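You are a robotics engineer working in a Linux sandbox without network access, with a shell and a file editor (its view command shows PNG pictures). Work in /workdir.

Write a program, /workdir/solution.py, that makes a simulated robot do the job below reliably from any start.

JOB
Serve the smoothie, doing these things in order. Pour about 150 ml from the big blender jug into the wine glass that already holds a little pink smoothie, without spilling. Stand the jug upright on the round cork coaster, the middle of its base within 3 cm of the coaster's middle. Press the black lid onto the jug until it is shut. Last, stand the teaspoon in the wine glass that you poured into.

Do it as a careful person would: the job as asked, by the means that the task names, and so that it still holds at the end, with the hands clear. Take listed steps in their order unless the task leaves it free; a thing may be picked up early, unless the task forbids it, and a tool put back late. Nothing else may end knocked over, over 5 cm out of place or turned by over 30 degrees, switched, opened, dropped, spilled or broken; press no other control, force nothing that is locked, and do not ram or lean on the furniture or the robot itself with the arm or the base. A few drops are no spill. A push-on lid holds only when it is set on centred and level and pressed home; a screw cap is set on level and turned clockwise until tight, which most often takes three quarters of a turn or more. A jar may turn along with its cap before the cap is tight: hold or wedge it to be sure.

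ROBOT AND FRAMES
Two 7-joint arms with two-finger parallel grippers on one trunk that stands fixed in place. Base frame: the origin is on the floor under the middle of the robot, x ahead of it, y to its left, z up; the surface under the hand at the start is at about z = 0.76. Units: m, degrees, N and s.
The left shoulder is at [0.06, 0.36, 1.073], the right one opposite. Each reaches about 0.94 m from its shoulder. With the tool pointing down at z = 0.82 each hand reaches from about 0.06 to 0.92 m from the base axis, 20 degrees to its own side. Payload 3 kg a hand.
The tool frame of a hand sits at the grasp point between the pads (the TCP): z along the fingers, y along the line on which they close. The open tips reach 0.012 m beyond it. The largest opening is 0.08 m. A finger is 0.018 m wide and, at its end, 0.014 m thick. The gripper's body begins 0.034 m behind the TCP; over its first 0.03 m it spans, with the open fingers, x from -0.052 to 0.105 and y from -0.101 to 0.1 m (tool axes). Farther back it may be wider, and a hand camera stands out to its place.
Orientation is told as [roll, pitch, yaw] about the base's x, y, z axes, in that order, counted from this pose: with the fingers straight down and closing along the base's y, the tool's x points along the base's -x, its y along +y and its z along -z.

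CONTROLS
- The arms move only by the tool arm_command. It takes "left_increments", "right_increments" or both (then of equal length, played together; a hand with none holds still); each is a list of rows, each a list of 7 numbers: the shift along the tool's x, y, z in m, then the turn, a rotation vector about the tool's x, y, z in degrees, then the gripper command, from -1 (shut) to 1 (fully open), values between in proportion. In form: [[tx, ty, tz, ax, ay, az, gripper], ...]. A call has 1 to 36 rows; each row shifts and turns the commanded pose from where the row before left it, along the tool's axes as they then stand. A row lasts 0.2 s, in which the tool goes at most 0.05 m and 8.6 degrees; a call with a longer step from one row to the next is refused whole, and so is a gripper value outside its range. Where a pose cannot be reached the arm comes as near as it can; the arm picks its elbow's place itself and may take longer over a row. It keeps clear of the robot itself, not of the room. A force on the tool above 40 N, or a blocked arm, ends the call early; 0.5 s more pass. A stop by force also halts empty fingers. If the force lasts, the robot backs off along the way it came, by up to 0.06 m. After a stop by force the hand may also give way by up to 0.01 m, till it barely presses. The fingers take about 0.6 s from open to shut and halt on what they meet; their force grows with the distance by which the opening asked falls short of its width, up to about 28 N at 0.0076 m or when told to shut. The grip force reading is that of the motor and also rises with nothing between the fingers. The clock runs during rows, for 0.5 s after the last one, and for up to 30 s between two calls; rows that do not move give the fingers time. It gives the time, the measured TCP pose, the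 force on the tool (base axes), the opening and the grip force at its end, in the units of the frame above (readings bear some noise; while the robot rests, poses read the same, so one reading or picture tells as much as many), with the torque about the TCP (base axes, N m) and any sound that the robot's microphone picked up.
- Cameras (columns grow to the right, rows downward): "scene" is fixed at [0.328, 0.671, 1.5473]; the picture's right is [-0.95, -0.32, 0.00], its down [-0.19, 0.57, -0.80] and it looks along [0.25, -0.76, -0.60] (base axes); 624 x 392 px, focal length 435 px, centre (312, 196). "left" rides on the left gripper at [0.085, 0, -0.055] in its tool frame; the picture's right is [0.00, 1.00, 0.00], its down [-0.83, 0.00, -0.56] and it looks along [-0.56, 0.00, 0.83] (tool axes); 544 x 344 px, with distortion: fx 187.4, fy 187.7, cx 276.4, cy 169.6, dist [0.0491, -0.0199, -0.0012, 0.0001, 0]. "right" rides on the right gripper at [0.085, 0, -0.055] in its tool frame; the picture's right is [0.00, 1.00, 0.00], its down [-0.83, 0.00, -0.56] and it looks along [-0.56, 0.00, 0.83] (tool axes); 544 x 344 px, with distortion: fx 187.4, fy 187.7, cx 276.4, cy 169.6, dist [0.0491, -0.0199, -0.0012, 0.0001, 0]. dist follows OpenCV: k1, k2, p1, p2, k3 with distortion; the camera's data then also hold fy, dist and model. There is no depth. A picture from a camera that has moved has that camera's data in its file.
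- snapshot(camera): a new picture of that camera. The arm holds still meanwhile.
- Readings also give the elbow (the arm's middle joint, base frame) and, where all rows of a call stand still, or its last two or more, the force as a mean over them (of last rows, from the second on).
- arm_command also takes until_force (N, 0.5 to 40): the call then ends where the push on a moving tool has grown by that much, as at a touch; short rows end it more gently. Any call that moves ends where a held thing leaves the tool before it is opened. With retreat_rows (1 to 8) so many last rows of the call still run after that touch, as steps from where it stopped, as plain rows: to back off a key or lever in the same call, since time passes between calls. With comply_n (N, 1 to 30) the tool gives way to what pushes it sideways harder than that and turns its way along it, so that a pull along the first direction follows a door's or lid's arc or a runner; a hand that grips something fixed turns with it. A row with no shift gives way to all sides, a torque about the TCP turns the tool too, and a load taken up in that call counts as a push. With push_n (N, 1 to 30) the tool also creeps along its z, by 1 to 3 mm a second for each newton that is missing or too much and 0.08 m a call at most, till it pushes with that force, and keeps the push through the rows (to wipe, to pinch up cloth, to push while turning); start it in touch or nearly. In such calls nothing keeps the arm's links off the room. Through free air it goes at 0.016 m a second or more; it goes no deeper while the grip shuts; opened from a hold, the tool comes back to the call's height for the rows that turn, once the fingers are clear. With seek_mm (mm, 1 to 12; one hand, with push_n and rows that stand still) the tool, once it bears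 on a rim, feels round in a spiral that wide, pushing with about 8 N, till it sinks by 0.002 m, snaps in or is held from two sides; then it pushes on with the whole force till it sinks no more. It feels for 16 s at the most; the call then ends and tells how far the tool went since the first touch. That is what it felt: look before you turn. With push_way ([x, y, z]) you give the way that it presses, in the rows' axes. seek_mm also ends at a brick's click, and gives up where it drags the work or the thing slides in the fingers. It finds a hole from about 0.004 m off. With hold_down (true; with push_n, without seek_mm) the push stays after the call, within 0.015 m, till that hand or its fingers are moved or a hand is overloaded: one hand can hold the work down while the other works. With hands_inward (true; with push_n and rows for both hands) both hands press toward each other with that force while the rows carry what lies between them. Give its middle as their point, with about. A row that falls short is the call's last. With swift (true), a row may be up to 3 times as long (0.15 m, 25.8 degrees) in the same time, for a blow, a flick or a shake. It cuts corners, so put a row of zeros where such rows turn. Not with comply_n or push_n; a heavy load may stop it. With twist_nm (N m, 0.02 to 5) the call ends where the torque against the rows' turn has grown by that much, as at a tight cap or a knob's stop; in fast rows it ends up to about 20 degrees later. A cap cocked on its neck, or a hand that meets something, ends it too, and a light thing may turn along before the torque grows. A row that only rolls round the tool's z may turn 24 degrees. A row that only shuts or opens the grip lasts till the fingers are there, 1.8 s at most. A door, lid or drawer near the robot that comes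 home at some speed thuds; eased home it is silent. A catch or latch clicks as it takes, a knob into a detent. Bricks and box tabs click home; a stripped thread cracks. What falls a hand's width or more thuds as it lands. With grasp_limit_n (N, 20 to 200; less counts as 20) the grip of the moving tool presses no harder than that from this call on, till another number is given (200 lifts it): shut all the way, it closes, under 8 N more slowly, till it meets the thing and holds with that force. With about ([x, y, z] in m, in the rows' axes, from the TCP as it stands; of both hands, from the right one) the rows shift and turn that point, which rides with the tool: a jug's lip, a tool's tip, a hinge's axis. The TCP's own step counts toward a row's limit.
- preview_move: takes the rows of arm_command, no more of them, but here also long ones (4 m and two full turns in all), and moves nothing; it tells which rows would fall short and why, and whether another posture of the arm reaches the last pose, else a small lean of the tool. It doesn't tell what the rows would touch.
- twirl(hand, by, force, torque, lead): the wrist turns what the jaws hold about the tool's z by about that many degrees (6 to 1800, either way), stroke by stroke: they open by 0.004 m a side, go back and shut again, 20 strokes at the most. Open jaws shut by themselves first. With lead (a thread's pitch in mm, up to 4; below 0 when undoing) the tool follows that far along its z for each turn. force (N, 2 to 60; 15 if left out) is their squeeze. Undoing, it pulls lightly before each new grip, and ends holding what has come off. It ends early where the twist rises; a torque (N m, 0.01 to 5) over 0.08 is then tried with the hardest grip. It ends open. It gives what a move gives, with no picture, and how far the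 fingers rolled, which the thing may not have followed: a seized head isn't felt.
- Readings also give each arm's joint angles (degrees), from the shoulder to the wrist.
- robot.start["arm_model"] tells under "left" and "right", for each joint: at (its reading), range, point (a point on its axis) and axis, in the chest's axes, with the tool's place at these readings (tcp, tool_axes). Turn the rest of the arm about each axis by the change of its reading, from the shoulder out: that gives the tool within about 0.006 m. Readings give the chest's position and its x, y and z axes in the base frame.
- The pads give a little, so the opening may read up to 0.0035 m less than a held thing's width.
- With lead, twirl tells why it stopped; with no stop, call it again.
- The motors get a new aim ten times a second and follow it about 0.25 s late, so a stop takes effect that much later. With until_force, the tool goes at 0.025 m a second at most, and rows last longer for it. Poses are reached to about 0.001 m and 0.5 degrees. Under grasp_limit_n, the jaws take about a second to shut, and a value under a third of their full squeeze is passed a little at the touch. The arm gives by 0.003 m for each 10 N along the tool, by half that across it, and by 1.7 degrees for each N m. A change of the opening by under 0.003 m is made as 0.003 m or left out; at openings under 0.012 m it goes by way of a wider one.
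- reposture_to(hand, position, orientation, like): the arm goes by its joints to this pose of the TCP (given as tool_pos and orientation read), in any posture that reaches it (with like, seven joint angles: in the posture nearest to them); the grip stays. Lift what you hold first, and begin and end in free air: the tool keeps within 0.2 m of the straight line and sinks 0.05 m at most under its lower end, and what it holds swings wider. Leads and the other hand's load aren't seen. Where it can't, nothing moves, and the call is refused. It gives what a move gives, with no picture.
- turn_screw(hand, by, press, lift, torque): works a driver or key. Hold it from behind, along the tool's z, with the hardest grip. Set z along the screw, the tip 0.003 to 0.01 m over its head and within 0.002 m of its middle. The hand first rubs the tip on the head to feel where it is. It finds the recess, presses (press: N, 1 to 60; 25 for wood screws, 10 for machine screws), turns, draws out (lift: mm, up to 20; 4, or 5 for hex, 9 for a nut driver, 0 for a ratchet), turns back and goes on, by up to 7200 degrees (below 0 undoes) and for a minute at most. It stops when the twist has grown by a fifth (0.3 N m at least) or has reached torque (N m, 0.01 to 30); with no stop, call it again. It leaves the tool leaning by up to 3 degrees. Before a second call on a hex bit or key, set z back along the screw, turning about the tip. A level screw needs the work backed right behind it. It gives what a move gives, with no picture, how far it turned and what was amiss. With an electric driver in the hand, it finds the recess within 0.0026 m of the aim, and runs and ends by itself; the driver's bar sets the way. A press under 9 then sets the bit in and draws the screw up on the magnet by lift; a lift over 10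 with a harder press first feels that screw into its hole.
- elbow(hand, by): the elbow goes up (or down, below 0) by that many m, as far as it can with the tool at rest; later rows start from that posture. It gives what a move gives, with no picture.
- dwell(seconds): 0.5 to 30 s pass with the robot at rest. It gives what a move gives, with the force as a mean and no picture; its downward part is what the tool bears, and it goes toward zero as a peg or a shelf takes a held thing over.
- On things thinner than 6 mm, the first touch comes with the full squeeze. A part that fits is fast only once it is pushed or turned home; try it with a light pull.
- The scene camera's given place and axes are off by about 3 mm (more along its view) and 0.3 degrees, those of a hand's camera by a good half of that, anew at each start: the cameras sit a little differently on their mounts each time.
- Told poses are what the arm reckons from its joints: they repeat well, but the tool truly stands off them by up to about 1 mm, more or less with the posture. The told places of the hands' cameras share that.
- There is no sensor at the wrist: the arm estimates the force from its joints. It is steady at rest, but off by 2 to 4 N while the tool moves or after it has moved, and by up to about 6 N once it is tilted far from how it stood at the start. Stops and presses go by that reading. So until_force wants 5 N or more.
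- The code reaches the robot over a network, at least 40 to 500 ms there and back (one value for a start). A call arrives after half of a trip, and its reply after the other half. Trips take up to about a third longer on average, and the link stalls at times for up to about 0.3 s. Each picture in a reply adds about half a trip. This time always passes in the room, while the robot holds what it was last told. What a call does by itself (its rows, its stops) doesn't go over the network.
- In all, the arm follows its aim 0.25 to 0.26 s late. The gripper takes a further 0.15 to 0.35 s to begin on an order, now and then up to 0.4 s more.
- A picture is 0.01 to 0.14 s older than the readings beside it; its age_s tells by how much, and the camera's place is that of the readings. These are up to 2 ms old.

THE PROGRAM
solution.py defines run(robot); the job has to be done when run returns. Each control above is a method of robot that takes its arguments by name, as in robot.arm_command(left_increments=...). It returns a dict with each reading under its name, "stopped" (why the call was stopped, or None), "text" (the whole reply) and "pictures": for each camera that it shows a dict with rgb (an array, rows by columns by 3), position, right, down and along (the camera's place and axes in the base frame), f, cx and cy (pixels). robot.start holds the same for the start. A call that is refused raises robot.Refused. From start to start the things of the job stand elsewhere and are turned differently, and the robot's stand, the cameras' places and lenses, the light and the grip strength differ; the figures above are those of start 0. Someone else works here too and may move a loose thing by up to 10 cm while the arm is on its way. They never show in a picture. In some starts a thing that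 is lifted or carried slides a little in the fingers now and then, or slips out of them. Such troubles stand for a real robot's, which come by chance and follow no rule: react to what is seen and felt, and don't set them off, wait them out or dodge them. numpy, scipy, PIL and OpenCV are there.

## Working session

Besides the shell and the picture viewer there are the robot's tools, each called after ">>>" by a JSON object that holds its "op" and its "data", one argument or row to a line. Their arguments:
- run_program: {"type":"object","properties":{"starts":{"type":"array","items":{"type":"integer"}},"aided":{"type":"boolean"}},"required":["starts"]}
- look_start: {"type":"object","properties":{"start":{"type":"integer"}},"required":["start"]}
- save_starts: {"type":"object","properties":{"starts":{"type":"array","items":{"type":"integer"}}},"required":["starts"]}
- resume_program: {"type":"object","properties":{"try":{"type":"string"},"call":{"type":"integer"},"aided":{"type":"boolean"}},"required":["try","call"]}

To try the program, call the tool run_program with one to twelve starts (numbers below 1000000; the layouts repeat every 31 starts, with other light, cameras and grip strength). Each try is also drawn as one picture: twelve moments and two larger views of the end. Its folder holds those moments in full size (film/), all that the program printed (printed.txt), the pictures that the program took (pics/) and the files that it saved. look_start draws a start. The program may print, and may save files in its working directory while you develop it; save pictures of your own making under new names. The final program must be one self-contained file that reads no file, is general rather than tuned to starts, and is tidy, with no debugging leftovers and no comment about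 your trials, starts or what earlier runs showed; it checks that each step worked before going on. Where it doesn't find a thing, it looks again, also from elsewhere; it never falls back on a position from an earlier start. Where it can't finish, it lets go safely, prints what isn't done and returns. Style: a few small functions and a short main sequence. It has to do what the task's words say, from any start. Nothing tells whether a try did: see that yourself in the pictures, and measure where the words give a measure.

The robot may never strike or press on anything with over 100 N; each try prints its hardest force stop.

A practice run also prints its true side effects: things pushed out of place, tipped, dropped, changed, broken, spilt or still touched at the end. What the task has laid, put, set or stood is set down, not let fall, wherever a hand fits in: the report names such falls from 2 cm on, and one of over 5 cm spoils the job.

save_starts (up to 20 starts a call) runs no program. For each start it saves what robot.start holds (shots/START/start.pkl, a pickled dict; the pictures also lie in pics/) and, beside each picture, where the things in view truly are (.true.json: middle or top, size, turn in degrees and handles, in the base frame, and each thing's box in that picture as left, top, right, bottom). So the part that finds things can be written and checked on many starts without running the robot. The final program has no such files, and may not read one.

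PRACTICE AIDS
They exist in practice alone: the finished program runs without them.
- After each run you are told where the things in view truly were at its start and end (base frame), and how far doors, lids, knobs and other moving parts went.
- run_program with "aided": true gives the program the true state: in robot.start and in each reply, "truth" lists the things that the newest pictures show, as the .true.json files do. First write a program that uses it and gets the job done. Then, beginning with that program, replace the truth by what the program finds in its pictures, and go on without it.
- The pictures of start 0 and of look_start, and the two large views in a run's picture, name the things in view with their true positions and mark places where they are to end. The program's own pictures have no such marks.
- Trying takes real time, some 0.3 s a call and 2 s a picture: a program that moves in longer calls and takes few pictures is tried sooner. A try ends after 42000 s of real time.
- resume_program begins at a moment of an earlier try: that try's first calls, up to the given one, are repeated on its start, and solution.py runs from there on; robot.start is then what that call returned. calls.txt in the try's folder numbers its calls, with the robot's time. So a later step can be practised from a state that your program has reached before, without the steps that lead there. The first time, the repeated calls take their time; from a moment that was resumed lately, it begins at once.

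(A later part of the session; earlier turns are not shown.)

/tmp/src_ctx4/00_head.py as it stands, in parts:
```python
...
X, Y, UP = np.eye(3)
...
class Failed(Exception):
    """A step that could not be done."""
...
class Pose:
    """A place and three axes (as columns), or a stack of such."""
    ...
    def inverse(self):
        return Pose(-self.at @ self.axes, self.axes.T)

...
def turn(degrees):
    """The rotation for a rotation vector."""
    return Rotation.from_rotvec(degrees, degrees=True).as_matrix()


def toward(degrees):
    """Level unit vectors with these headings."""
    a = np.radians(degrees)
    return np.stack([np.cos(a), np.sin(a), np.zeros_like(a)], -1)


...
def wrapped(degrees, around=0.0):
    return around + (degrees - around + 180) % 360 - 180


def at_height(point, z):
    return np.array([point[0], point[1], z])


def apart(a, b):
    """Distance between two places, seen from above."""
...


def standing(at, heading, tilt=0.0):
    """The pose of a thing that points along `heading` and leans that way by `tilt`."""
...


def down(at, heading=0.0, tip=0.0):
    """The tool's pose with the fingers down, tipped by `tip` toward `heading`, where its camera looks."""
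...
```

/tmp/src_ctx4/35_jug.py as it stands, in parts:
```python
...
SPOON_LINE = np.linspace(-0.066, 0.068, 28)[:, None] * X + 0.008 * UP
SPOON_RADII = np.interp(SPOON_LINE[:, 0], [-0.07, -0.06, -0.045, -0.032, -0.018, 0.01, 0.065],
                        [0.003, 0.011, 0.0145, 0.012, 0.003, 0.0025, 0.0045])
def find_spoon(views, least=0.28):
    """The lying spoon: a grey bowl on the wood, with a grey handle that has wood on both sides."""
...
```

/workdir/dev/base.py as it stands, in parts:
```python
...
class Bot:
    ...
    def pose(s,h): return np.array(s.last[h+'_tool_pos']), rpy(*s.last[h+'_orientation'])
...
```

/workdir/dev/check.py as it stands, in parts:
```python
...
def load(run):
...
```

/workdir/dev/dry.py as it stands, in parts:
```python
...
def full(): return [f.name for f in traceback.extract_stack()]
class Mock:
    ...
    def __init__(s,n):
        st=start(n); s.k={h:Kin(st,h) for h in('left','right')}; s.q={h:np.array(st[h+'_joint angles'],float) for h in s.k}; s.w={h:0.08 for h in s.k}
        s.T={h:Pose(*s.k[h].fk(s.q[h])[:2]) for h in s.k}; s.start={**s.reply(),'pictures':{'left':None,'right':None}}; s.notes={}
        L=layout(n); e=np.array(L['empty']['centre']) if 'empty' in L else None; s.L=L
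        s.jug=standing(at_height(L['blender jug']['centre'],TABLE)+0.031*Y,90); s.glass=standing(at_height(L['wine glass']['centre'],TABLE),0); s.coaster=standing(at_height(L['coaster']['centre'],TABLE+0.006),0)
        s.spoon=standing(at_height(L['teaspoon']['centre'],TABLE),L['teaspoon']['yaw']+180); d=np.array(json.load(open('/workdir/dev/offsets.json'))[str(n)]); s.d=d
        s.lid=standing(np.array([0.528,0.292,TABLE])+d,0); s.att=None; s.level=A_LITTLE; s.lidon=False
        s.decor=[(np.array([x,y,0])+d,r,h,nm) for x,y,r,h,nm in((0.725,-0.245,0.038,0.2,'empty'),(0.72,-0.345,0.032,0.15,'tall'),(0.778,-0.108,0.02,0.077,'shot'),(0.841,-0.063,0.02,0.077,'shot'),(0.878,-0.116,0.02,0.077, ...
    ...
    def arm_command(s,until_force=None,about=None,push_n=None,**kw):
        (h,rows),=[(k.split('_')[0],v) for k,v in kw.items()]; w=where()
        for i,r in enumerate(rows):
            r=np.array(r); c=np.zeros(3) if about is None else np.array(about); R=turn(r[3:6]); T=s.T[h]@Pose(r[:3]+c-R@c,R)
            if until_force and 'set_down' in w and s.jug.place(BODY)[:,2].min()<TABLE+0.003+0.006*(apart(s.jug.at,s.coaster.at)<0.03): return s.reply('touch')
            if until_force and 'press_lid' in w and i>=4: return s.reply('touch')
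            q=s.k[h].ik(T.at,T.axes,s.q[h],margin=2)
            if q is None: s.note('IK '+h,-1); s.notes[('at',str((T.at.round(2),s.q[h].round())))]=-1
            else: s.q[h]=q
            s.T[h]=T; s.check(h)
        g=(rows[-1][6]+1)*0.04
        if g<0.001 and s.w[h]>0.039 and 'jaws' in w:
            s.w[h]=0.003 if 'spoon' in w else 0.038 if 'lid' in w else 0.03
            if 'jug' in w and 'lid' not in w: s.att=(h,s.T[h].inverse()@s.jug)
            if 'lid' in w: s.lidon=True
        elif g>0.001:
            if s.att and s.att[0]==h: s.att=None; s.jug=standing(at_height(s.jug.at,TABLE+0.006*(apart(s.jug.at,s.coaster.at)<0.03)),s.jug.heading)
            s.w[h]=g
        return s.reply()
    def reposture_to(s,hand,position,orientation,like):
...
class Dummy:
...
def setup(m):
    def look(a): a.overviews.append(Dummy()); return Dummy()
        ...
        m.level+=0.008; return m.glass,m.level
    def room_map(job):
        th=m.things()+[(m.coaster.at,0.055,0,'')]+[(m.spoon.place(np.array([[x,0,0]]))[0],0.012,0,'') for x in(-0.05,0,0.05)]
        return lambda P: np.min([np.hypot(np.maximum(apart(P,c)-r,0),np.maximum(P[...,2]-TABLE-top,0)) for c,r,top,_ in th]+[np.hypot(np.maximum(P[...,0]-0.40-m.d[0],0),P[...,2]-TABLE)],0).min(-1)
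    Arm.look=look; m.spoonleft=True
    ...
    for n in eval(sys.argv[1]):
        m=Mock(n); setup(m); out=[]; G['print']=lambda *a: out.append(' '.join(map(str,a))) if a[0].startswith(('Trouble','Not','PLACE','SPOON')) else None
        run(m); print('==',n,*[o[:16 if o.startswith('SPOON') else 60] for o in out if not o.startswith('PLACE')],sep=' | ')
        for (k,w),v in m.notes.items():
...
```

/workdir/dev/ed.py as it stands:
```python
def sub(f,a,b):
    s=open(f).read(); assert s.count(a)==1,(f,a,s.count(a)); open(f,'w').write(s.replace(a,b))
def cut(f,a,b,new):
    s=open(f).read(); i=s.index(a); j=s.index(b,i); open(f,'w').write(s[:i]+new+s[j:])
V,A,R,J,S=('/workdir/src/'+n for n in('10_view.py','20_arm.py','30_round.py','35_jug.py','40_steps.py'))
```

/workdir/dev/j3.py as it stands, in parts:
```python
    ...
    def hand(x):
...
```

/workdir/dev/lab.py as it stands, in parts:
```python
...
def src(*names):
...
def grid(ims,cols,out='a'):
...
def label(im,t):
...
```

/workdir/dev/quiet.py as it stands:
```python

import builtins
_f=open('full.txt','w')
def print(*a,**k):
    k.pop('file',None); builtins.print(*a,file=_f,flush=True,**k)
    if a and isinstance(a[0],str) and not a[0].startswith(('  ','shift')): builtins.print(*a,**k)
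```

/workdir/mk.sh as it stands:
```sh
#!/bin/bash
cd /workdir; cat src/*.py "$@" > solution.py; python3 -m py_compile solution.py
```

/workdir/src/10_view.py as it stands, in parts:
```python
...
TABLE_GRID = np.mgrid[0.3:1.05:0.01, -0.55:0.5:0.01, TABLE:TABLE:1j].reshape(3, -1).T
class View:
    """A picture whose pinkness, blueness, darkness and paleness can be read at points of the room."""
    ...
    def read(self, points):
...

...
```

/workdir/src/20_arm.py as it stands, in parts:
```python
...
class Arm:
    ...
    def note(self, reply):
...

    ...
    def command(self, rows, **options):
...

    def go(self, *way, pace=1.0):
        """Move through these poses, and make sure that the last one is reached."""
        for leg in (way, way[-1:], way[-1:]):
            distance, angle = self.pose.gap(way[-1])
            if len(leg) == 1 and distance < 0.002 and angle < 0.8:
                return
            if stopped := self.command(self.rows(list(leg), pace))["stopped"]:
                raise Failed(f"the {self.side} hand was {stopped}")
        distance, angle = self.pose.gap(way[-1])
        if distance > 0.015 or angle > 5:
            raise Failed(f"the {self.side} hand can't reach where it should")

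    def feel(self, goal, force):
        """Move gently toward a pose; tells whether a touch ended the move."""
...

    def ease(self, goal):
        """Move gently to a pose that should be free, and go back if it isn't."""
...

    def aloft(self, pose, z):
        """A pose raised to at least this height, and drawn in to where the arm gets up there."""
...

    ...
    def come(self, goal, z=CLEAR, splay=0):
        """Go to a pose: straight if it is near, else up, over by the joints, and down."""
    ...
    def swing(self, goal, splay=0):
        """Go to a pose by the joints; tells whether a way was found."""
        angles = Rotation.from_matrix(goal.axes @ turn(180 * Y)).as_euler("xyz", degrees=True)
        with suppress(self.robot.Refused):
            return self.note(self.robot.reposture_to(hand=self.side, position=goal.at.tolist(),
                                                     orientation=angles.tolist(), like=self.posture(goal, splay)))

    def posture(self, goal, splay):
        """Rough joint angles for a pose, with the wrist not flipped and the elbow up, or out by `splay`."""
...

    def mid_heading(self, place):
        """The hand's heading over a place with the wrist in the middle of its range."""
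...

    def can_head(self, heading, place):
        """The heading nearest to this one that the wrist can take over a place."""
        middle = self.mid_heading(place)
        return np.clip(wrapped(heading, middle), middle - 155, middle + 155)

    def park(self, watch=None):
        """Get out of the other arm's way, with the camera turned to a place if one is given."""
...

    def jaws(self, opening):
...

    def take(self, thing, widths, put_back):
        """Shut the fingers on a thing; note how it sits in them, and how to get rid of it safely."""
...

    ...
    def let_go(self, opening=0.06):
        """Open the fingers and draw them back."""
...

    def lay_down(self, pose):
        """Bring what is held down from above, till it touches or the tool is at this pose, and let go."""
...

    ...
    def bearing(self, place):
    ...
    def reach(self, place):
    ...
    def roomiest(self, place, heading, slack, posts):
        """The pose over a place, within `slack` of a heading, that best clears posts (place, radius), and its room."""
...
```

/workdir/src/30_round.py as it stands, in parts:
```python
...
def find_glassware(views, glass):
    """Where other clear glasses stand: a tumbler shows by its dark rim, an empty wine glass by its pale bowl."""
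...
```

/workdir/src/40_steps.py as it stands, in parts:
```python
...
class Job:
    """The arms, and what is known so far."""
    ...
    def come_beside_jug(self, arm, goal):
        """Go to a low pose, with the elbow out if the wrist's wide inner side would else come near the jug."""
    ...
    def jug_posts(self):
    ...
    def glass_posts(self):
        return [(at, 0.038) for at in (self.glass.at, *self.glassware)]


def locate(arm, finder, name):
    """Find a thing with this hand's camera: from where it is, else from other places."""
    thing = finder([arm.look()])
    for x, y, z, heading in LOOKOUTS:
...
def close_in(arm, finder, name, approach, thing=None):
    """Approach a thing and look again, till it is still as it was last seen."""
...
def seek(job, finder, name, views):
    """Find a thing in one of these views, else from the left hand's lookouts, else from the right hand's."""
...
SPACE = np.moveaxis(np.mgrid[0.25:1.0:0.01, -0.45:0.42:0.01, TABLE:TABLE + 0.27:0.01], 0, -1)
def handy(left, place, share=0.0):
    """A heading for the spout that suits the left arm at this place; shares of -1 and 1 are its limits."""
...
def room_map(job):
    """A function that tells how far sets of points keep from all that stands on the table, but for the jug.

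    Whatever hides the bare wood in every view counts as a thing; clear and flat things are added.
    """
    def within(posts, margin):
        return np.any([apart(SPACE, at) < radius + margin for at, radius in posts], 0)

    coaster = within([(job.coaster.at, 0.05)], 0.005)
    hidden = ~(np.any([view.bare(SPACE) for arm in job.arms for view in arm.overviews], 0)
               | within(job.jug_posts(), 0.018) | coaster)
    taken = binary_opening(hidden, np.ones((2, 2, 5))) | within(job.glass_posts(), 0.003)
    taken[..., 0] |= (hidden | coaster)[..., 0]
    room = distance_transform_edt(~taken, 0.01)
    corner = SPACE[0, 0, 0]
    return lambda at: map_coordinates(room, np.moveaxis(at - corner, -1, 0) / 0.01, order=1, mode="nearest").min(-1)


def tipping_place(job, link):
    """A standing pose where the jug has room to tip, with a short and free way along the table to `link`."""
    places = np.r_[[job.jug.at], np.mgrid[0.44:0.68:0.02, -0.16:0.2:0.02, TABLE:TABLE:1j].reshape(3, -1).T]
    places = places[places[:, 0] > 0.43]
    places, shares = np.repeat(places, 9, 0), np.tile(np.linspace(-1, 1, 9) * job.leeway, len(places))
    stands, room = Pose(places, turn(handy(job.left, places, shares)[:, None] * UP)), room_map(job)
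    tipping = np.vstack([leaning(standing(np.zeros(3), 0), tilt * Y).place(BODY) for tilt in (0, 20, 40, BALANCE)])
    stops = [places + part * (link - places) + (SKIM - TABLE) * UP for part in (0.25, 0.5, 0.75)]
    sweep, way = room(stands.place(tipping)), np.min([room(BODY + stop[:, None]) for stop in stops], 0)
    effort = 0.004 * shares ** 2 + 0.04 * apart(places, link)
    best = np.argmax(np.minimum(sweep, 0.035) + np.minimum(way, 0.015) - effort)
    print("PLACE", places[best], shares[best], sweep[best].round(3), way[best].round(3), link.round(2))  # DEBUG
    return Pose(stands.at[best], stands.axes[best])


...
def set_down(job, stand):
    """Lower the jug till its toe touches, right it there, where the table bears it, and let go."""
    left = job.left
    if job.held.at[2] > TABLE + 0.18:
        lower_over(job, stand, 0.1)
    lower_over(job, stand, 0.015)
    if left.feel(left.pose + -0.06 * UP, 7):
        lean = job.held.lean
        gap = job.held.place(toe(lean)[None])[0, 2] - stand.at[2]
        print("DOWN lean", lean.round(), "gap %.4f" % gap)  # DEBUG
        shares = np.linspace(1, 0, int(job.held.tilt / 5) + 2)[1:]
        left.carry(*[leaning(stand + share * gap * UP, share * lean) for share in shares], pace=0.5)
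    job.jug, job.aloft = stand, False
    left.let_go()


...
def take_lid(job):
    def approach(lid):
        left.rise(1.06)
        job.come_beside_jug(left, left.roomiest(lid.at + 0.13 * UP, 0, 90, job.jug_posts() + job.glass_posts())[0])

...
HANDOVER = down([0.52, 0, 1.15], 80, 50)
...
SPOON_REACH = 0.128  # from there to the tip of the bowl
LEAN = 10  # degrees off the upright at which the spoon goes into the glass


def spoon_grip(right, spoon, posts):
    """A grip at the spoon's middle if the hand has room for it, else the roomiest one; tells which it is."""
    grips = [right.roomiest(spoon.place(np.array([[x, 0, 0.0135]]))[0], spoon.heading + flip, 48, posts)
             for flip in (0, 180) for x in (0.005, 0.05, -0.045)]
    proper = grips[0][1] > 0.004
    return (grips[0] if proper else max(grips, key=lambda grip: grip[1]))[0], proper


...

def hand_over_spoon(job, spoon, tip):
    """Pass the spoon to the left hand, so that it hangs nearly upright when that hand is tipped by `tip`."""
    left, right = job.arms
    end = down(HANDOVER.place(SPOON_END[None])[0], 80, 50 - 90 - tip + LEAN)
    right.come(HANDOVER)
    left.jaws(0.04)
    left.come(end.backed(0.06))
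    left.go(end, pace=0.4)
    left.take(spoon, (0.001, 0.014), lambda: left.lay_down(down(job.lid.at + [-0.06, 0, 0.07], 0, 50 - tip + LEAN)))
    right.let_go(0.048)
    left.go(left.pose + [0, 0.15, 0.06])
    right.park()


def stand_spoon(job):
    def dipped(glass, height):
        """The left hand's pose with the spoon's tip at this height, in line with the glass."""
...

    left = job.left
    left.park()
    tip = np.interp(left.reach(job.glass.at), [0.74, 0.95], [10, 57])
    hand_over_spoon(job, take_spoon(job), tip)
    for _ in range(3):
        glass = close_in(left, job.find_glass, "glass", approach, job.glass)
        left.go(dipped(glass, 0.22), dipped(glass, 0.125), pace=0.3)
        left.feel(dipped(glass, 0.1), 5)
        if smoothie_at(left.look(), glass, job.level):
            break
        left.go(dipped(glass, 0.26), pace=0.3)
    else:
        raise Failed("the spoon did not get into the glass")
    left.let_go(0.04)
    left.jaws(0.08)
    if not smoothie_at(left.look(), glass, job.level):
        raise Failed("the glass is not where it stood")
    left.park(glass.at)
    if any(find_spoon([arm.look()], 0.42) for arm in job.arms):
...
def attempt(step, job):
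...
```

```bash
cd /workdir; for f in runs/0[3-5]*/full.txt; do s=$(grep -h "^SPOON skew" $f | awk '{print $3}' | tr '\n' ','); r=$(grep -h "take_spoon>.*jaws>command r\|pick_spoon.*jaws" $f | awk '$(NF-1)<0.03{print $(NF-1)}' | tr '\n' ','); l=$(grep -h "spoon.*command l\|spoon.*swing l" $f | awk '$(NF-1)<0.03{print $(NF-1)}' | uniq | tr '\n' ','); [ -n "$r" ] && echo "$f skew $s right $r left $l"; done
cat > dev/x26.py <<'EOF'

def _run(robot):
    global camera_shift
    camera_shift=lambda *a: np.zeros(3)
    robot.start={**robot.start,'pictures':{'left':None,'right':None}}
    job=Job(robot); left,right=job.arms
    left.opening=0
    def T():
        r=robot.snapshot(camera='scene'); print('T', [t for t in r.get('truth') if 'spoon' in str(t)])
    right.come(down([0.6,-0.12,1.2],60,60)); robot.snapshot(camera='right')
    glass=standing([0.858,0.114,0.76],0)
    tip = np.interp(left.reach(glass.at), [0.74, 0.95], [10, 57])
    heading = left.bearing(glass.at)
    along = down(glass.at, heading, LEAN).axes[:, 2]
    goal = down(glass.at + 0.3 * UP - SPOON_REACH * along, heading + 180, -tip) + -(tip - 10) / 800 * toward(left.bearing(glass.at))
    right.park()
    p=left.pose
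    for d in ([0.0,0.05,0],[0,-0.05,-0.05],[0,0,0]):
        left.go(p+d); T()
    r=left.swing(left.aloft(goal,1.25)); T()
EOF
./mk.sh dev/log.py dev/x26.py
```

```text
runs/031_start21/full.txt skew 28,34,22, right 0.0022,0.0022,0.0022, left 
runs/031_start6/full.txt skew -33,-11, right 0.0018,0.0047, left 0.0092,0.009,
runs/032_start21/full.txt skew 28, right 0.002, left 0.0036,0.0026,
runs/037_start2/full.txt skew 36, right 0.0019, left 0.0027,0.0024,
runs/039_start33/full.txt skew 36,-5, right 0.0019,0.0054, left 0.0089,
runs/040_start50/full.txt skew 5, right 0.0052, left 0.0092,
runs/040_start59/full.txt skew -2, right 0.0058, left 0.0093,
runs/041_start42/full.txt skew 25, right 0.002, left 0.0035,0.0023,
runs/041_start45/full.txt skew -1, right 0.0054, left 0.0095,
runs/041_start52/full.txt skew 9, right 0.0, left 
runs/041_start60/full.txt skew 2, right 0.0056, left 0.0093,
runs/042_start52/full.txt skew 9,6, right 0.0,0.0051, left 0.0094,
runs/042_start72/full.txt skew -43, right 0.0018, left 0.0036,0.0027,
runs/045_start92/full.txt skew -1, right 0.0051, left 0.0092,
runs/050_start65/full.txt skew 5, right 0.0053, left 0.0093,
runs/051_start139/full.txt skew 5, right 0.0054, left 0.0094,
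runs/052_start163/full.txt skew -5,-21, right 0.0,0.0017, left 0.0031,0.0026,
runs/052_start167/full.txt skew 0, right 0.0053, left 0.0093,
runs/052_start182/full.txt skew -17, right 0.0019, left 0.0038,0.0023,
runs/053_start191/full.txt skew -11,-12, right 0.0048,0.002, left 0.0032,0.0028,
runs/053_start206/full.txt skew -1, right 0.0053, left 0.0085,
runs/053_start208/full.txt skew 0, right 0.0053, left 0.0093,
runs/053_start211/full.txt skew -1, right 0.0059, left 0.0092,
runs/055_start218/full.txt skew 1, right 0.0053, left 0.0095,0.0091,
runs/055_start221/full.txt skew -1, right 0.0056, left 0.0094,
runs/055_start223/full.txt skew -35, right 0.0022, left 0.0036,0.0029,
runs/055_start224/full.txt skew 1, right 0.005, left 0.0092,
runs/055_start226/full.txt skew -39, right 0.002, left 0.0035,0.0026,
runs/058_start230/full.txt skew -6, right 0.0052, left 0.0093,
runs/058_start233/full.txt skew -1, right 0.0055, left 0.0094,
runs/058_start241/full.txt skew 1, right 0.0052, left 0.0094,
runs/058_start248/full.txt skew 1, right 0.0056, left 0.0092,
```

>>> {"op": "resume_program", "data": {
  "try": "060_start321",
  "call": 229,
  "aided": true
}}

```text
start 321: the program ran to its end; ended at 509 s after 13 calls; force stops 0; side effects: none; picture: runs/062_start321/film.png
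truly, at the start (base frame, m): blender jug middle [0.636, 0.045, 0.873], turned 90.0 degrees; wine glass middle [0.858, 0.114, 0.86], turned 79.0 degrees; coaster middle [0.456, 0.09, 0.763], turned -115.0 degrees; teaspoon middle [0.488, -0.084, 0.767], turned 111.0 degrees; blender lid middle [0.528, 0.342, 0.782], turned -90.0 degrees; wine glass middle [0.725, -0.195, 0.86], turned -90.0 degrees; paper straw middle [0.795, 0.485, 0.868], turned 145.0 degrees
truly, at the end (base frame, m): blender jug middle [0.43, 0.106, 0.879], turned -21.0 degrees; wine glass middle [0.858, 0.114, 0.86], turned 79.0 degrees; coaster middle [0.456, 0.09, 0.763], turned -115.0 degrees; teaspoon middle [0.651, 0.304, 0.767], turned -109.0 degrees; blender lid middle [0.459, 0.087, 1.0], turned -90.0 degrees
truly, parts that move: blender speed dial turns from 0 (shut) to 90 (open) degrees: 0 at the start, 0 to 0 on the way, 0 at the end
shift left [0. 0. 0.]
shift right [0. 0. 0.]
    1 495.2 come>swing r 0 p [0.6004, -0.1198, 1.2] q [68, -18, -44, 129, 60, 26, -87] F [2.5, -0.2, 2.2] w 0.0475 0.0  
    3 497.9 park>come>swing r 0 p [0.5281, -0.3174, 1.2329] q [18, -29, -19, 130, 25, 59, -59] F [0.3, 0.7, 1.3] w 0.0475 0.0 STOP stopped (left hand): the held thing left the tool; the commanded pose  HEARD thud
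    4 500.3 park>come>go>command r 9 p [0.4023, -0.4783, 1.2186] q [-3, -36, -12, 130, -6, 85, -32] F [0.0, 0.8, -0.2] w 0.0797 0.2  
    5 501.2 park>come>go>command r 1 p [0.4001, -0.4805, 1.2195] q [-4, -37, -11, 131, -7, 85, -32] F [1.4, 0.9, -0.2] w 0.0797 0.1  
    6 502.2 go>command l 2 p [0.6919, 0.2153, 1.25] q [53, 31, -62, 64, 28, 99, -63] F [-0.2, -0.8, 0.5] w 0.0 27.0  
T [{'name': 'teaspoon', 'centre': [0.651, 0.304, 0.767], 'size': [0.14, 0.029, 0.014], 'yaw': -109.0, 'tilt': 13, 'foot_top_z': [0.757, 0.778], 'handles': [[0.657, 0.322, 0.767]]}]
    8 503.9 go>command l 3 p [0.6922, 0.1153, 1.1994] q [58, 36, -60, 64, 30, 95, -56] F [0.1, 0.1, -0.9] w 0.0 27.2  
T [{'name': 'teaspoon', 'centre': [0.651, 0.304, 0.767], 'size': [0.14, 0.029, 0.014], 'yaw': -109.0, 'tilt': 13, 'foot_top_z': [0.757, 0.778], 'handles': [[0.657, 0.322, 0.767]]}]
   10 505.2 go>command l 2 p [0.6921, 0.1653, 1.2498] q [52, 34, -59, 58, 29, 102, -58] F [-0.4, -0.4, -0.7] w 0.0 27.3  
T [{'name': 'teaspoon', 'centre': [0.651, 0.304, 0.767], 'size': [0.14, 0.029, 0.014], 'yaw': -109.0, 'tilt': 13, 'foot_top_z': [0.757, 0.778], 'handles': [[0.657, 0.322, 0.767]]}]
   12 509.1 swing l 0 p [0.6921, 0.1655, 1.2504] q [22, 1, -4, 102, 0, 46, -180] F [0.6, -2.8, 0.4] w 0.0 27.1  
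T [{'name': 'teaspoon', 'centre': [0.651, 0.304, 0.767], 'size': [0.14, 0.029, 0.014], 'yaw': -109.0, 'tilt': 13, 'foot_top_z': [0.757, 0.778], 'handles': [[0.657, 0.322, 0.767]]}]
```

```bash
cd /workdir; cat > dev/x27.py <<'EOF'

def _run(robot):
    global camera_shift
    camera_shift=lambda *a: np.zeros(3)
    robot.start={**robot.start,'pictures':{'left':None,'right':None}}
    job=Job(robot); left,right=job.arms
    right.opening=0.05
    def T():
        r=robot.snapshot(camera='right'); t=[t for t in r.get('truth') if 'spoon' in str(t)]; print('T', t, 'hand', round(right.pose.heading))
        return t[0]
    def creep(ws):
        rows=[[0,0,0,0,0,0,w/0.04-1] for w in ws]
        right.opening=ws[-1]
        right.note(robot.arm_command(right_increments=rows))
    g=right.pose
    T()
    for k,skew in enumerate((0,-35,35,-45,20)):
        if skew:
            right.jaws(0.05)
            right.go(down(g.at,right.pose.heading+skew),pace=0.7)
        creep([0.03,0.026,0.022,0.018,0.015,0.012]); T()
        right.jaws(0); t=T()
        print('RESULT',skew,right.width)
EOF
./mk.sh dev/log.py dev/x27.py
```

```text
(no output)
```

>>> {"op": "resume_program", "data": {
  "try": "060_start321",
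  "call": 214,
  "aided": true
}}

```text
start 321: the program ran to its end; ended at 494 s after 29 calls; force stops 0; side effects: teaspoon is still touched; picture: runs/063_start321/film.png
truly, at the start (base frame, m): blender jug middle [0.636, 0.045, 0.873], turned 90.0 degrees; wine glass middle [0.858, 0.114, 0.86], turned 79.0 degrees; coaster middle [0.456, 0.09, 0.763], turned -115.0 degrees; teaspoon middle [0.488, -0.084, 0.767], turned 111.0 degrees; blender lid middle [0.528, 0.342, 0.782], turned -90.0 degrees; wine glass middle [0.725, -0.195, 0.86], turned -90.0 degrees; paper straw middle [0.795, 0.485, 0.868], turned 145.0 degrees
truly, at the end (base frame, m): blender jug middle [0.43, 0.106, 0.879], turned -21.0 degrees; wine glass middle [0.858, 0.114, 0.86], turned 79.0 degrees; coaster middle [0.456, 0.09, 0.763], turned -115.0 degrees; teaspoon middle [0.482, -0.076, 0.771], turned 123.0 degrees; wine glass middle [0.725, -0.195, 0.86], turned -90.0 degrees; blender lid middle [0.459, 0.087, 1.0], turned -90.0 degrees; shot glass of chia seeds middle [0.779, -0.058, 0.798], turned -90.0 degrees; tall glass middle [0.72, -0.295, 0.835], turned -90.0 degrees; shot glass of sesame seeds middle [0.841, -0.013, 0.798], turned -90.0 degrees; shot glass of hemp seeds middle [0.878, -0.066, 0.798], turned -90.0 degrees; strawberry middle [0.723, -0.426, 0.781], turned -70.0 degrees; dish of goji berries middle [0.915, -0.12, 0.797], turned -90.0 degrees; strawberry plate middle [0.745, -0.45, 0.77], turned -90.0 degrees
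truly, parts that move: blender speed dial turns from 0 (shut) to 90 (open) degrees: 0 at the start, 0 to 0 on the way, 0 at the end
mmand r 7 p [0.4891, -0.0845, 0.7735] q [30, 27, 2, 134, -4, 19, 78] F [-0.9, 0.3, 0.1] w 0.0499 0.0  
   14 477.2 creep r 6 p [0.4892, -0.0845, 0.7736] q [30, 27, 2, 134, -4, 19, 78] F [-0.9, 0.2, 0.2] w 0.0127 0.1  
T [{'name': 'teaspoon', 'centre': [0.488, -0.08, 0.767], 'size': [0.14, 0.029, 0.014], 'yaw': 117.0, 'tilt': 11, 'foot_top_z': [0.757, 0.777], 'handles': [[0.497, -0.097, 0.767]]}] hand -42
   16 478.5 jaws>command r 1 p [0.4893, -0.0845, 0.7737] q [30, 27, 2, 134, -4, 19, 78] F [-1.0, 0.2, 0.6] w 0.0019 34.9  
T [{'name': 'teaspoon', 'centre': [0.488, -0.08, 0.771], 'size': [0.14, 0.029, 0.014], 'yaw': 129.0, 'tilt': 88, 'foot_top_z': [0.751, 0.791], 'handles': [[0.5, -0.095, 0.769]]}] hand -42
RESULT 35 0.0019
   18 480.3 jaws>command r 1 p [0.4893, -0.0845, 0.7737] q [30, 27, 2, 134, -4, 19, 78] F [-0.9, 0.1, 0.3] w 0.0499 0.1  
   19 482.8 go>command r 9 p [0.4896, -0.0849, 0.7734] q [47, 28, -12, 133, 16, 20, 108] F [0.3, 0.9, 0.1] w 0.0499 0.0  
   20 485.0 creep r 6 p [0.4891, -0.0847, 0.7735] q [47, 28, -12, 133, 16, 20, 108] F [0.6, 1.5, 0.6] w 0.012 0.0  
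T [{'name': 'teaspoon', 'centre': [0.486, -0.077, 0.767], 'size': [0.14, 0.029, 0.014], 'yaw': 105.0, 'tilt': 8, 'foot_top_z': [0.758, 0.776], 'handles': [[0.491, -0.096, 0.767]]}] hand -87
   22 486.5 jaws>command r 1 p [0.4891, -0.0846, 0.7739] q [47, 28, -12, 133, 16, 20, 108] F [-0.2, 1.4, 2.3] w 0.0019 35.3  
T [{'name': 'teaspoon', 'centre': [0.486, -0.077, 0.772], 'size': [0.14, 0.029, 0.014], 'yaw': 102.0, 'tilt': 94, 'foot_top_z': [0.753, 0.791], 'handles': [[0.49, -0.096, 0.77]]}] hand -87
RESULT -45 0.0019
   24 488.3 jaws>command r 1 p [0.4891, -0.0848, 0.7739] q [47, 28, -12, 133, 16, 20, 108] F [0.0, 0.5, 0.5] w 0.0504 0.1  
   25 489.8 go>command r 4 p [0.4893, -0.0853, 0.7731] q [42, 28, -8, 134, 11, 19, 91] F [-0.1, 0.7, 0.0] w 0.0504 0.0  
   26 492.0 creep r 6 p [0.4894, -0.0853, 0.7732] q [42, 28, -8, 134, 11, 19, 92] F [0.0, 0.4, 0.1] w 0.0125 0.0  
T [{'name': 'teaspoon', 'centre': [0.482, -0.076, 0.767], 'size': [0.14, 0.029, 0.014], 'yaw': 114.0, 'tilt': 18, 'foot_top_z': [0.756, 0.779], 'handles': [[0.49, -0.093, 0.767]]}] hand -67
   28 493.5 jaws>command r 1 p [0.4892, -0.0852, 0.7739] q [42, 28, -8, 134, 12, 19, 91] F [-0.3, 0.4, 2.4] w 0.0019 34.6  
T [{'name': 'teaspoon', 'centre': [0.482, -0.076, 0.771], 'size': [0.14, 0.029, 0.014], 'yaw': 123.0, 'tilt': 93, 'foot_top_z': [0.752, 0.791], 'handles': [[0.492, -0.092, 0.77]]}] hand -67
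RESULT 20 0.0019
```

```bash
cd /workdir; grep -h "swing.*STOP" runs/0[3-5]*/full.txt | cut -c1-250 | head
cat > /tmp/e1.py <<'EOF'
import sys
sys.path.insert(0,'/workdir/dev')
from ed import *
s=open(S).read()
a=s.index('def spoon_grip('); b=s.index('def hand_over_spoon(')
s=s[:a]+'''def spoon_grip(arm, spoon, posts):
    """A grip in line with the spoon if the hand has room for it, else the roomiest one; tells which it is."""
    middle = spoon.place(np.array([[0.005, 0, 0.0135]]))[0]
    grip, room = arm.roomiest(middle, spoon.heading, 3, posts)
    if room > 0.004:
        return grip, True
    grips = [arm.roomiest(middle, spoon.heading + flip, 48, posts) for flip in (0, 180)]
    return max(grips, key=lambda grip: grip[1])[0], False


def reach_spoon(job, arm, spoon):
    """Lower the open fingers round the lying spoon; gives its pose, and whether they are in line with it."""
    def approach(spoon):
        job.come_beside_jug(arm, spoon_grip(arm, spoon, job.posts())[0] + 0.1 * UP)

    arm.jaws(0.05)
    spoon = close_in(arm, find_spoon, "spoon", approach, spoon)
    grip, in_line = spoon_grip(arm, spoon, job.posts())
    print("SPOON skew", round(wrapped(grip.heading - spoon.heading)), in_line, arm.side, spoon.at.round(3))  # DEBUG
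    arm.come(grip + 0.09 * UP)
    if arm.feel(grip, 7) and arm.pose.at[2] > grip.at[2] + 0.004:
        raise Failed("the hand met something on its way to the spoon")
    return spoon, in_line


def clear_place(job, arm, near):
    """A close place for this hand to leave the spoon: on bare table, and with room for the right hand."""
    places = TABLE_GRID[np.maximum(arm.reach(TABLE_GRID), job.right.reach(TABLE_GRID)) < REACH]
    for_hand = np.min([apart(places, at) - radius for at, radius in job.posts()], 0)
    for_spoon = room_map(job)(places[:, None])
    best = np.argmax(np.minimum(for_hand, 0.14) + np.minimum(for_spoon, 0.08) - 0.2 * apart(places, near))
    print("CLEAR", places[best], for_hand[best].round(3), for_spoon[best].round(3))  # DEBUG
    return at_height(places[best], arm.pose.at[2])


def drag_spoon(job, spoon):
    """Slide and turn the spoon between loose fingers: pinched askew, it would roll and be held badly."""
    right = job.right
    place, heading = clear_place(job, right, spoon.at), right.pose.heading
    for opening in (0.03, 0.02, 0.013):
        right.jaws(opening)
    right.ease(down(place, heading))
    right.ease(down(place, heading + wrapped(right.can_head(spoon.heading, place, 110) - spoon.heading)))
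    right.let_go(0.05)


def take_spoon(job):
    """Pinch the lying spoon with the right hand, after moving it if it lies badly for that."""
    left, right = job.arms
    for _ in range(5):
        left.park()
        right.park()
        spoon = find_spoon([right.look()]) or seek(job, find_spoon, "spoon", [])
        arm = right if right.reach(spoon.at) < REACH + 0.03 else left
        spoon, in_line = reach_spoon(job, arm, spoon)
        grip = arm.pose
        if arm is left:
            left.take(spoon, (0.001, 0.012), lambda: left.lay_down(grip))
            left.lay_down(down(clear_place(job, left, HANDOVER.at)))
        elif in_line:
            right.take(spoon, (0.0035, 0.012), lambda: right.lay_down(grip))
            return spoon
        else:
            drag_spoon(job, spoon)
    raise Failed("the hand has no room at the spoon")


'''+s[b:]
open(S,'w').write(s)
sub(S,'''LEAN = 10  # degrees off the upright at which the spoon goes into the glass
''','''LEAN = 10  # degrees off the upright at which the spoon goes into the glass
REACH = 0.72  # from the shoulder, within which a hand works well on the table
''')
sub(S,'''        return [(at, 0.038) for at in (self.glass.at, *self.glassware)]
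''','''        return [(at, 0.038) for at in (self.glass.at, *self.glassware)]

    def posts(self):
        """The tall things that a hand has to keep clear of, as places and radii."""
        return self.jug_posts() + self.glass_posts()
''')
sub(S,"0, 90, job.jug_posts() + job.glass_posts())[0])","0, 90, job.posts())[0])")
sub(S,"left.take(spoon, (0.001, 0.014),","left.take(spoon, (0.0045, 0.014),")
sub(S,'''    left = job.left
    left.park()
    tip = np.interp''','''    left = job.left
    tip = np.interp''')
sub(S,'''        left.feel(dipped(glass, 0.1), 5)
''','''        left.feel(dipped(glass, 0.1), 5)
        if not left.holding:
            raise Failed("the spoon left the fingers")
''')
sub(A,'''    def can_head(self, heading, place):
        """The heading nearest to this one that the wrist can take over a place."""
        middle = self.mid_heading(place)
        return np.clip(wrapped(heading, middle), middle - 155, middle + 155)
''','''    def can_head(self, heading, place, limit=155):
        """The heading nearest to this one that the wrist can take over a place."""
        middle = self.mid_heading(place)
        return np.clip(wrapped(heading, middle), middle - limit, middle + limit)
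''')
sub(A,'''            if stopped := self.command(self.rows(list(leg), pace))["stopped"]:
                raise Failed(f"the {self.side} hand was {stopped}")
''','''            self.unhindered(self.command(self.rows(list(leg), pace)))
''')
sub(A,'''    def go(self, *way, pace=1.0):
''','''    def unhindered(self, reply):
        if reply["stopped"]:
            raise Failed(f"the {self.side} hand was {reply['stopped']}")

    def go(self, *way, pace=1.0):
''')
sub(A,'''        with suppress(self.robot.Refused):
            return self.note(self.robot.reposture_to(hand=self.side, position=goal.at.tolist(),
                                                     orientation=angles.tolist(), like=self.posture(goal, splay)))
''','''        try:
            reply = self.robot.reposture_to(hand=self.side, position=goal.at.tolist(),
                                            orientation=angles.tolist(), like=self.posture(goal, splay))
        except self.robot.Refused:
            return False
        self.unhindered(self.note(reply))
        return True
''')
EOF
python3 /tmp/e1.py
python3 - <<'EOF'
s=open('/workdir/dev/dry.py').read()
s=s.replace("""        if g<0.001 and s.w[h]>0.039 and 'jaws' in w:
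            s.w[h]=0.003 if""","""        if 'drag_spoon' in full():
            if g<0.014 and not hasattr(s,'cage'): s.cage=s.T[h].inverse()@s.spoon
            if hasattr(s,'cage'): s.spoon=s.T[h]@s.cage
            if g>0.04 and hasattr(s,'cage'): del s.cage
        if g<0.001 and s.w[h]>0.039 and 'jaws' in w:
            s.w[h]=0.006 if""")
s=s.replace("('Trouble','Not','PLACE','SPOON')","('Trouble','Not','PLACE','SPOON','CLEAR')").replace("o[:16 if o.startswith('SPOON') else 60]","o[:60]")
open('/workdir/dev/dry.py','w').write(s)
EOF
nproc; (for r in 'range(0,8)' 'range(8,16)' 'range(16,24)' 'range(24,31)'; do OMP_NUM_THREADS=1 python3 dev/dry.py "$r" > "/tmp/dry_$r.txt" 2>&1 & done; wait); cat /tmp/dry_range*.txt | grep -E "^==|spoon|Error|Trace" | cut -c1-220
```

```text
2
== | 0 | SPOON skew 1 True right [ 0.408 -0.171  0.76 ]
== | 1 | SPOON skew 1 True right [ 0.598 -0.307  0.76 ]
     jug-hand     0.013 stand_spoon>feel
     jug-hand     0.013 stand_spoon>let_go>jaws
== | 2 | SPOON skew 179 False right [ 0.498 -0.152  0.76 ] | CLEAR [ 0.49 -0.29  0.76] 0.198 0.082 | SPOON skew -1 True right [ 0.487 -0.286  0.76 ]
== | 3 | SPOON skew 5 False right [ 0.453 -0.242  0.76 ] | CLEAR [ 0.54 -0.27  0.76] 0.149 0.079 | SPOON skew 0 True right [ 0.537 -0.266  0.76 ]
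== | 4 | SPOON skew -1 True right [ 0.549 -0.256  0.76 ]
== | 5 | SPOON skew -11 False right [ 0.557 -0.319  0.76 ] | CLEAR [ 0.51 -0.24  0.76] 0.177 0.08 | SPOON skew 1 True right [ 0.515 -0.241  0.76 ]
== | 6 | SPOON skew -34 False right [ 0.562 -0.4    0.76 ] | CLEAR [ 0.47 -0.39  0.76] 0.162 0.081 | SPOON skew -1 True right [ 0.469 -0.395  0.76 ]
== | 7 | SPOON skew 1 True right [ 0.453 -0.151  0.76 ]
== | 16 | SPOON skew -1 True right [ 0.427 -0.403  0.76 ]
== | 17 | SPOON skew -1 True right [ 0.545 -0.354  0.76 ]
== | 18 | SPOON skew 0 True right [ 0.462 -0.282  0.76 ]
== | 19 | SPOON skew -1 True right [ 0.476 -0.343  0.76 ]
== | 20 | SPOON skew -1 True right [ 0.47  -0.311  0.76 ]
== | 21 | SPOON skew 9 False right [ 0.559 -0.289  0.76 ] | CLEAR [ 0.48 -0.24  0.76] 0.207 0.08 | SPOON skew 1 True right [ 0.477 -0.236  0.76 ]
     limit right  0.020 take_spoon>drag_spoon>ease>feel
== | 22 | SPOON skew 0 True right [ 0.445 -0.073  0.76 ]
== | 23 | SPOON skew -11 False right [ 0.438 -0.254  0.76 ] | CLEAR [ 0.49 -0.33  0.76] 0.145 0.08 | SPOON skew 0 True right [ 0.495 -0.332  0.76 ]
     limit right  0.020 take_spoon>drag_spoon>ease>feel
== | 24 | SPOON skew 1 True right [ 0.462 -0.085  0.76 ]
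== | 25 | SPOON skew 0 True right [ 0.515 -0.244  0.76 ]
     jug-hand     0.002 stand_spoon>feel
     jug-hand     0.002 stand_spoon>let_go>jaws
     jug-hand     0.010 stand_spoon>let_go
== | 26 | SPOON skew -1 True right [ 0.479 -0.135  0.76 ]
     jug-hand     0.005 stand_spoon>feel
     jug-hand     0.005 stand_spoon>let_go>jaws
== | 27 | SPOON skew -3 True right [ 0.565 -0.347  0.76 ]
== | 28 | SPOON skew 1 True right [ 0.508 -0.346  0.76 ]
== | 29 | SPOON skew -1 True right [ 0.513 -0.263  0.76 ]
== | 30 | SPOON skew -1 True right [ 0.486 -0.227  0.76 ]
== | 8 | SPOON skew -4 False right [ 0.44 -0.14  0.76] | CLEAR [ 0.5  -0.21  0.76] 0.197 0.08 | SPOON skew 0 True right [ 0.505 -0.211  0.76 ]
     limit right  0.020 take_spoon>drag_spoon>ease>feel
== | 9 | SPOON skew -179 False right [ 0.521 -0.337  0.76 ] | CLEAR [ 0.47 -0.26  0.76] 0.165 0.08 | SPOON skew -1 True right [ 0.475 -0.261  0.76 ]
== | 10 | SPOON skew -43 False right [ 0.598 -0.429  0.76 ] | CLEAR [ 0.51 -0.46  0.76] 0.182 0.081 | SPOON skew -1 True right [ 0.511 -0.465  0.76 ]
== | 11 | SPOON skew 30 False right [ 0.488 -0.084  0.76 ] | CLEAR [ 0.59 -0.08  0.76] 0.139 0.086 | SPOON skew 1 True right [ 0.586 -0.077  0.76 ]
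     jug-bulge    0.021 take_spoon>drag_spoon>ease>feel
     jug-bulge    0.028 stand_spoon>take_spoon>drag_spoon>let_go
== | 12 | SPOON skew 1 True right [ 0.391 -0.38   0.76 ]
== | 13 | SPOON skew -3 True right [ 0.568 -0.317  0.76 ]
== | 14 | SPOON skew 0 True right [ 0.55  -0.455  0.76 ]
     jug-hand     -0.005 stand_spoon>feel
     jug-hand     -0.005 stand_spoon>let_go>jaws
     jug-hand     0.005 stand_spoon>let_go
== | 15 | SPOON skew 2 True right [ 0.55  -0.383  0.76 ]
     right-empty  0.012 reach_spoon>come>ease>feel
     right-empty  0.012 stand_spoon>take_spoon>reach_spoon>feel
     right-empty  0.012 stand_spoon>take_spoon>take>jaws
     right-empty  0.012 stand_spoon>hand_over_spoon>come>rise
     jug-hand     -0.005 stand_spoon>feel
     jug-hand     -0.005 stand_spoon>let_go>jaws
     jug-hand     0.009 stand_spoon>let_go
```

```bash
cd /workdir; cat > /tmp/e2.py <<'EOF'
import sys
sys.path.insert(0,'/workdir/dev')
from ed import *
sub(S,'''def room_map(job):
    """A function that tells how far sets of points keep from all that stands on the table, but for the jug.
''','''def room_map(job, ignored):
    """A function that tells how far sets of points keep from all on the table, but for the ignored posts.
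''')
sub(S,"| within(job.jug_posts(), 0.018) | coaster)","| within(ignored, 0.018) | coaster)")
sub(S,'''    stands, room = Pose(places, turn(handy(job.left, places, shares)[:, None] * UP)), room_map(job)
''','''    stands, room = Pose(places, turn(handy(job.left, places, shares)[:, None] * UP)), room_map(job, job.jug_posts())
''')
sub(S,"def clear_place(job, arm, near):","def clear_place(job, arm, spoon):")
sub(S,'''    for_spoon = room_map(job)(places[:, None])
    best = np.argmax(np.minimum(for_hand, 0.14) + np.minimum(for_spoon, 0.08) - 0.2 * apart(places, near))
''','''    for_spoon = room_map(job, list(zip(spoon.place(SPOON_LINE), SPOON_RADII)))(places[:, None])
    best = np.argmax(np.minimum(for_hand, 0.14) + np.minimum(for_spoon, 0.08) - 0.1 * apart(places, spoon.at))
''')
sub(S,"clear_place(job, right, spoon.at)","clear_place(job, right, spoon)")
sub(S,"clear_place(job, left, HANDOVER.at)","clear_place(job, left, spoon)")
s=open('/workdir/dev/dry.py').read()
s=s.replace("def room_map(job):","def room_map(job,ign):").replace("for x in(-0.05,0,0.05)]","for x in(-0.05,0,0.05) if len(ign)==2]")
open('/workdir/dev/dry.py','w').write(s)
EOF
python3 /tmp/e2.py
cat > /tmp/t_room.py <<'EOF'
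import sys; sys.path.insert(0,'/workdir/dev')
from lab import *
G={}; exec(src('00','10','20','30','35','40'),G); globals().update({k:v for k,v in G.items() if not k.startswith('__')})
import time
class O: pass
ims=[]
for run,sp,gl,co,jh in (('060_start312',(0.498,-0.152,-71),(0.937,-0.017),(0.47,-0.006),-36),('060_start321',(0.488,-0.084,-69),(0.858,0.114),(0.456,0.09),-21),('059_start333',(0.438,-0.254,226),(0.702,0.242),(0.41,0.048),-26),('060_start320',(0.598,-0.429,97),(0.779,-0.006),(0.493,0.086),-27)):
    job=Job.__new__(Job); arms=[]
    for side in('left','right'):
        a=Arm.__new__(Arm); a.side=side; a.sign=1 if side=='right' else -1; a.overviews=[]; a.pose=down([0.5,0,0.7735]); arms.append(a)
        for f in sorted(glob.glob(f'/workdir/runs/{run}/pics/*{side}.png')):
            p=json.load(open(f[:-4]+'.json')); p['rgb']=cv2.imread(f)[...,::-1]
            if p['position'][2]>1.09 and p['along'][2]<-0.5 and int(os.path.basename(f)[:3])<296 and (side=='right' or p['along'][2]<-0.8): a.overviews.append(View(p))
    job.arms=job.left,job.right=arms
    job.glass=standing([*gl,0.76],0); job.coaster=standing(np.array([*co,0.766]),0); job.jug=standing(job.coaster.at,jh); job.glassware=find_glassware(job.right.overviews[1:3],job.glass)
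    spoon=standing(np.array([sp[0],sp[1],0.76]),sp[2]); t=time.time(); pl=clear_place(job,job.right,spoon); print(run,sp,len(job.right.overviews),time.time()-t)
    r=room_map(job,list(zip(spoon.place(SPOON_LINE),SPOON_RADII)))(SPACE[:,:,0].reshape(-1,1,3)).reshape(SPACE.shape[:2])
    im=cv2.applyColorMap(np.clip(r/0.1*255,0,255).astype(np.uint8),cv2.COLORMAP_VIRIDIS); im=cv2.resize(im,None,fx=6,fy=6,interpolation=cv2.INTER_NEAREST)
    px=lambda q:(int((q[1]+0.45)*600+3),int((q[0]-0.25)*600+3))
    for q in spoon.place(SPOON_LINE): cv2.circle(im,px(q),2,(255,255,255),-1)
    cv2.circle(im,px(pl),5,(0,0,255),-1); cv2.circle(im,px(job.jug.at),45,(0,0,255),1); ims.append(label(im,run))
grid(ims,2)
EOF
OMP_NUM_THREADS=1 python3 /tmp/t_room.py
```

```text
GLASSWARE 0.60 0.93 [ 0.718 -0.344  0.76 ] [ 0.722 -0.248  0.76 ]
CLEAR [ 0.5  -0.22  0.76] 0.141 0.1
060_start312 (0.498, -0.152, -71) 38 0.8724839687347412
GLASSWARE 0.44 0.89 [ 0.722 -0.292  0.76 ] [ 0.726 -0.196  0.76 ]
CLEAR [ 0.51 -0.12  0.76] 0.142 0.12
060_start321 (0.488, -0.084, -69) 34 0.42359304428100586
GLASSWARE 0.43 0.71 [ 0.67  -0.296  0.76 ] [ 0.674 -0.196  0.76 ]
CLEAR [ 0.44 -0.25  0.76] 0.197 0.091
059_start333 (0.438, -0.254, 226) 31 0.38930296897888184
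GLASSWARE 0.54 0.81 [ 0.722 -0.396  0.76 ] [ 0.726 -0.296  0.76 ]
CLEAR [ 0.55 -0.45  0.76] 0.142 0.143
060_start320 (0.598, -0.429, 97) 30 0.9018690586090088
```

View /workdir/v/a.png

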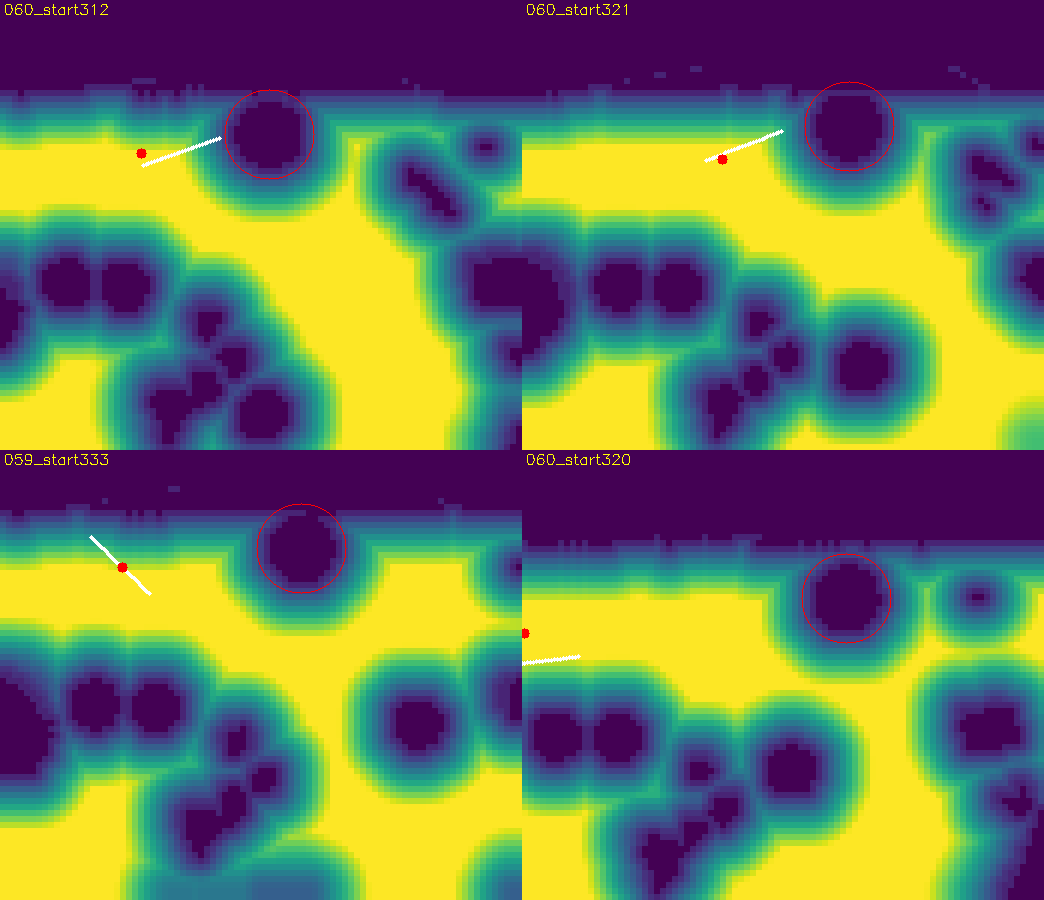

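```bash
cd /workdir; cat > dev/x28.py <<'EOF'

def _run(robot):
    robot.start={**robot.start,'pictures':{h:robot.snapshot(camera=h)['pictures'][h] for h in('left','right')}}
    job=Job(robot); left,right=job.arms
    right.park(); right.look(); right.come(down([0.526,-0.2,1.24])); right.look(); right.park()
    job.glass,job.coaster,jh,lid={0:((0.937,-0.017),(0.47,-0.006),-36,0.292),1:((0.858,0.114),(0.456,0.09),-21,0.342)}[int(any(abs(t['centre'][0]-0.456)<0.004 for t in robot.snapshot(camera='right')['truth'] if t['name']=='coaster'))]
    job.glass=standing([*job.glass,0.76],0); job.coaster=standing([*job.coaster,0.766],0); job.jug=standing(job.coaster.at,jh); job.lid=standing([0.528,lid,0.76],0); job.level=0.152
    for spot in ([0.48, 0.14, 1.3], [0.67, 0.1, 1.21]):
        left.come(down(spot, -10)); left.look()
    job.glassware=find_glassware(right.overviews[:2],job.glass)
    print('spoon',attempt(stand_spoon,job))
EOF
./mk.sh dev/log.py dev/quiet.py dev/x28.py
```

```text
(no output)
```

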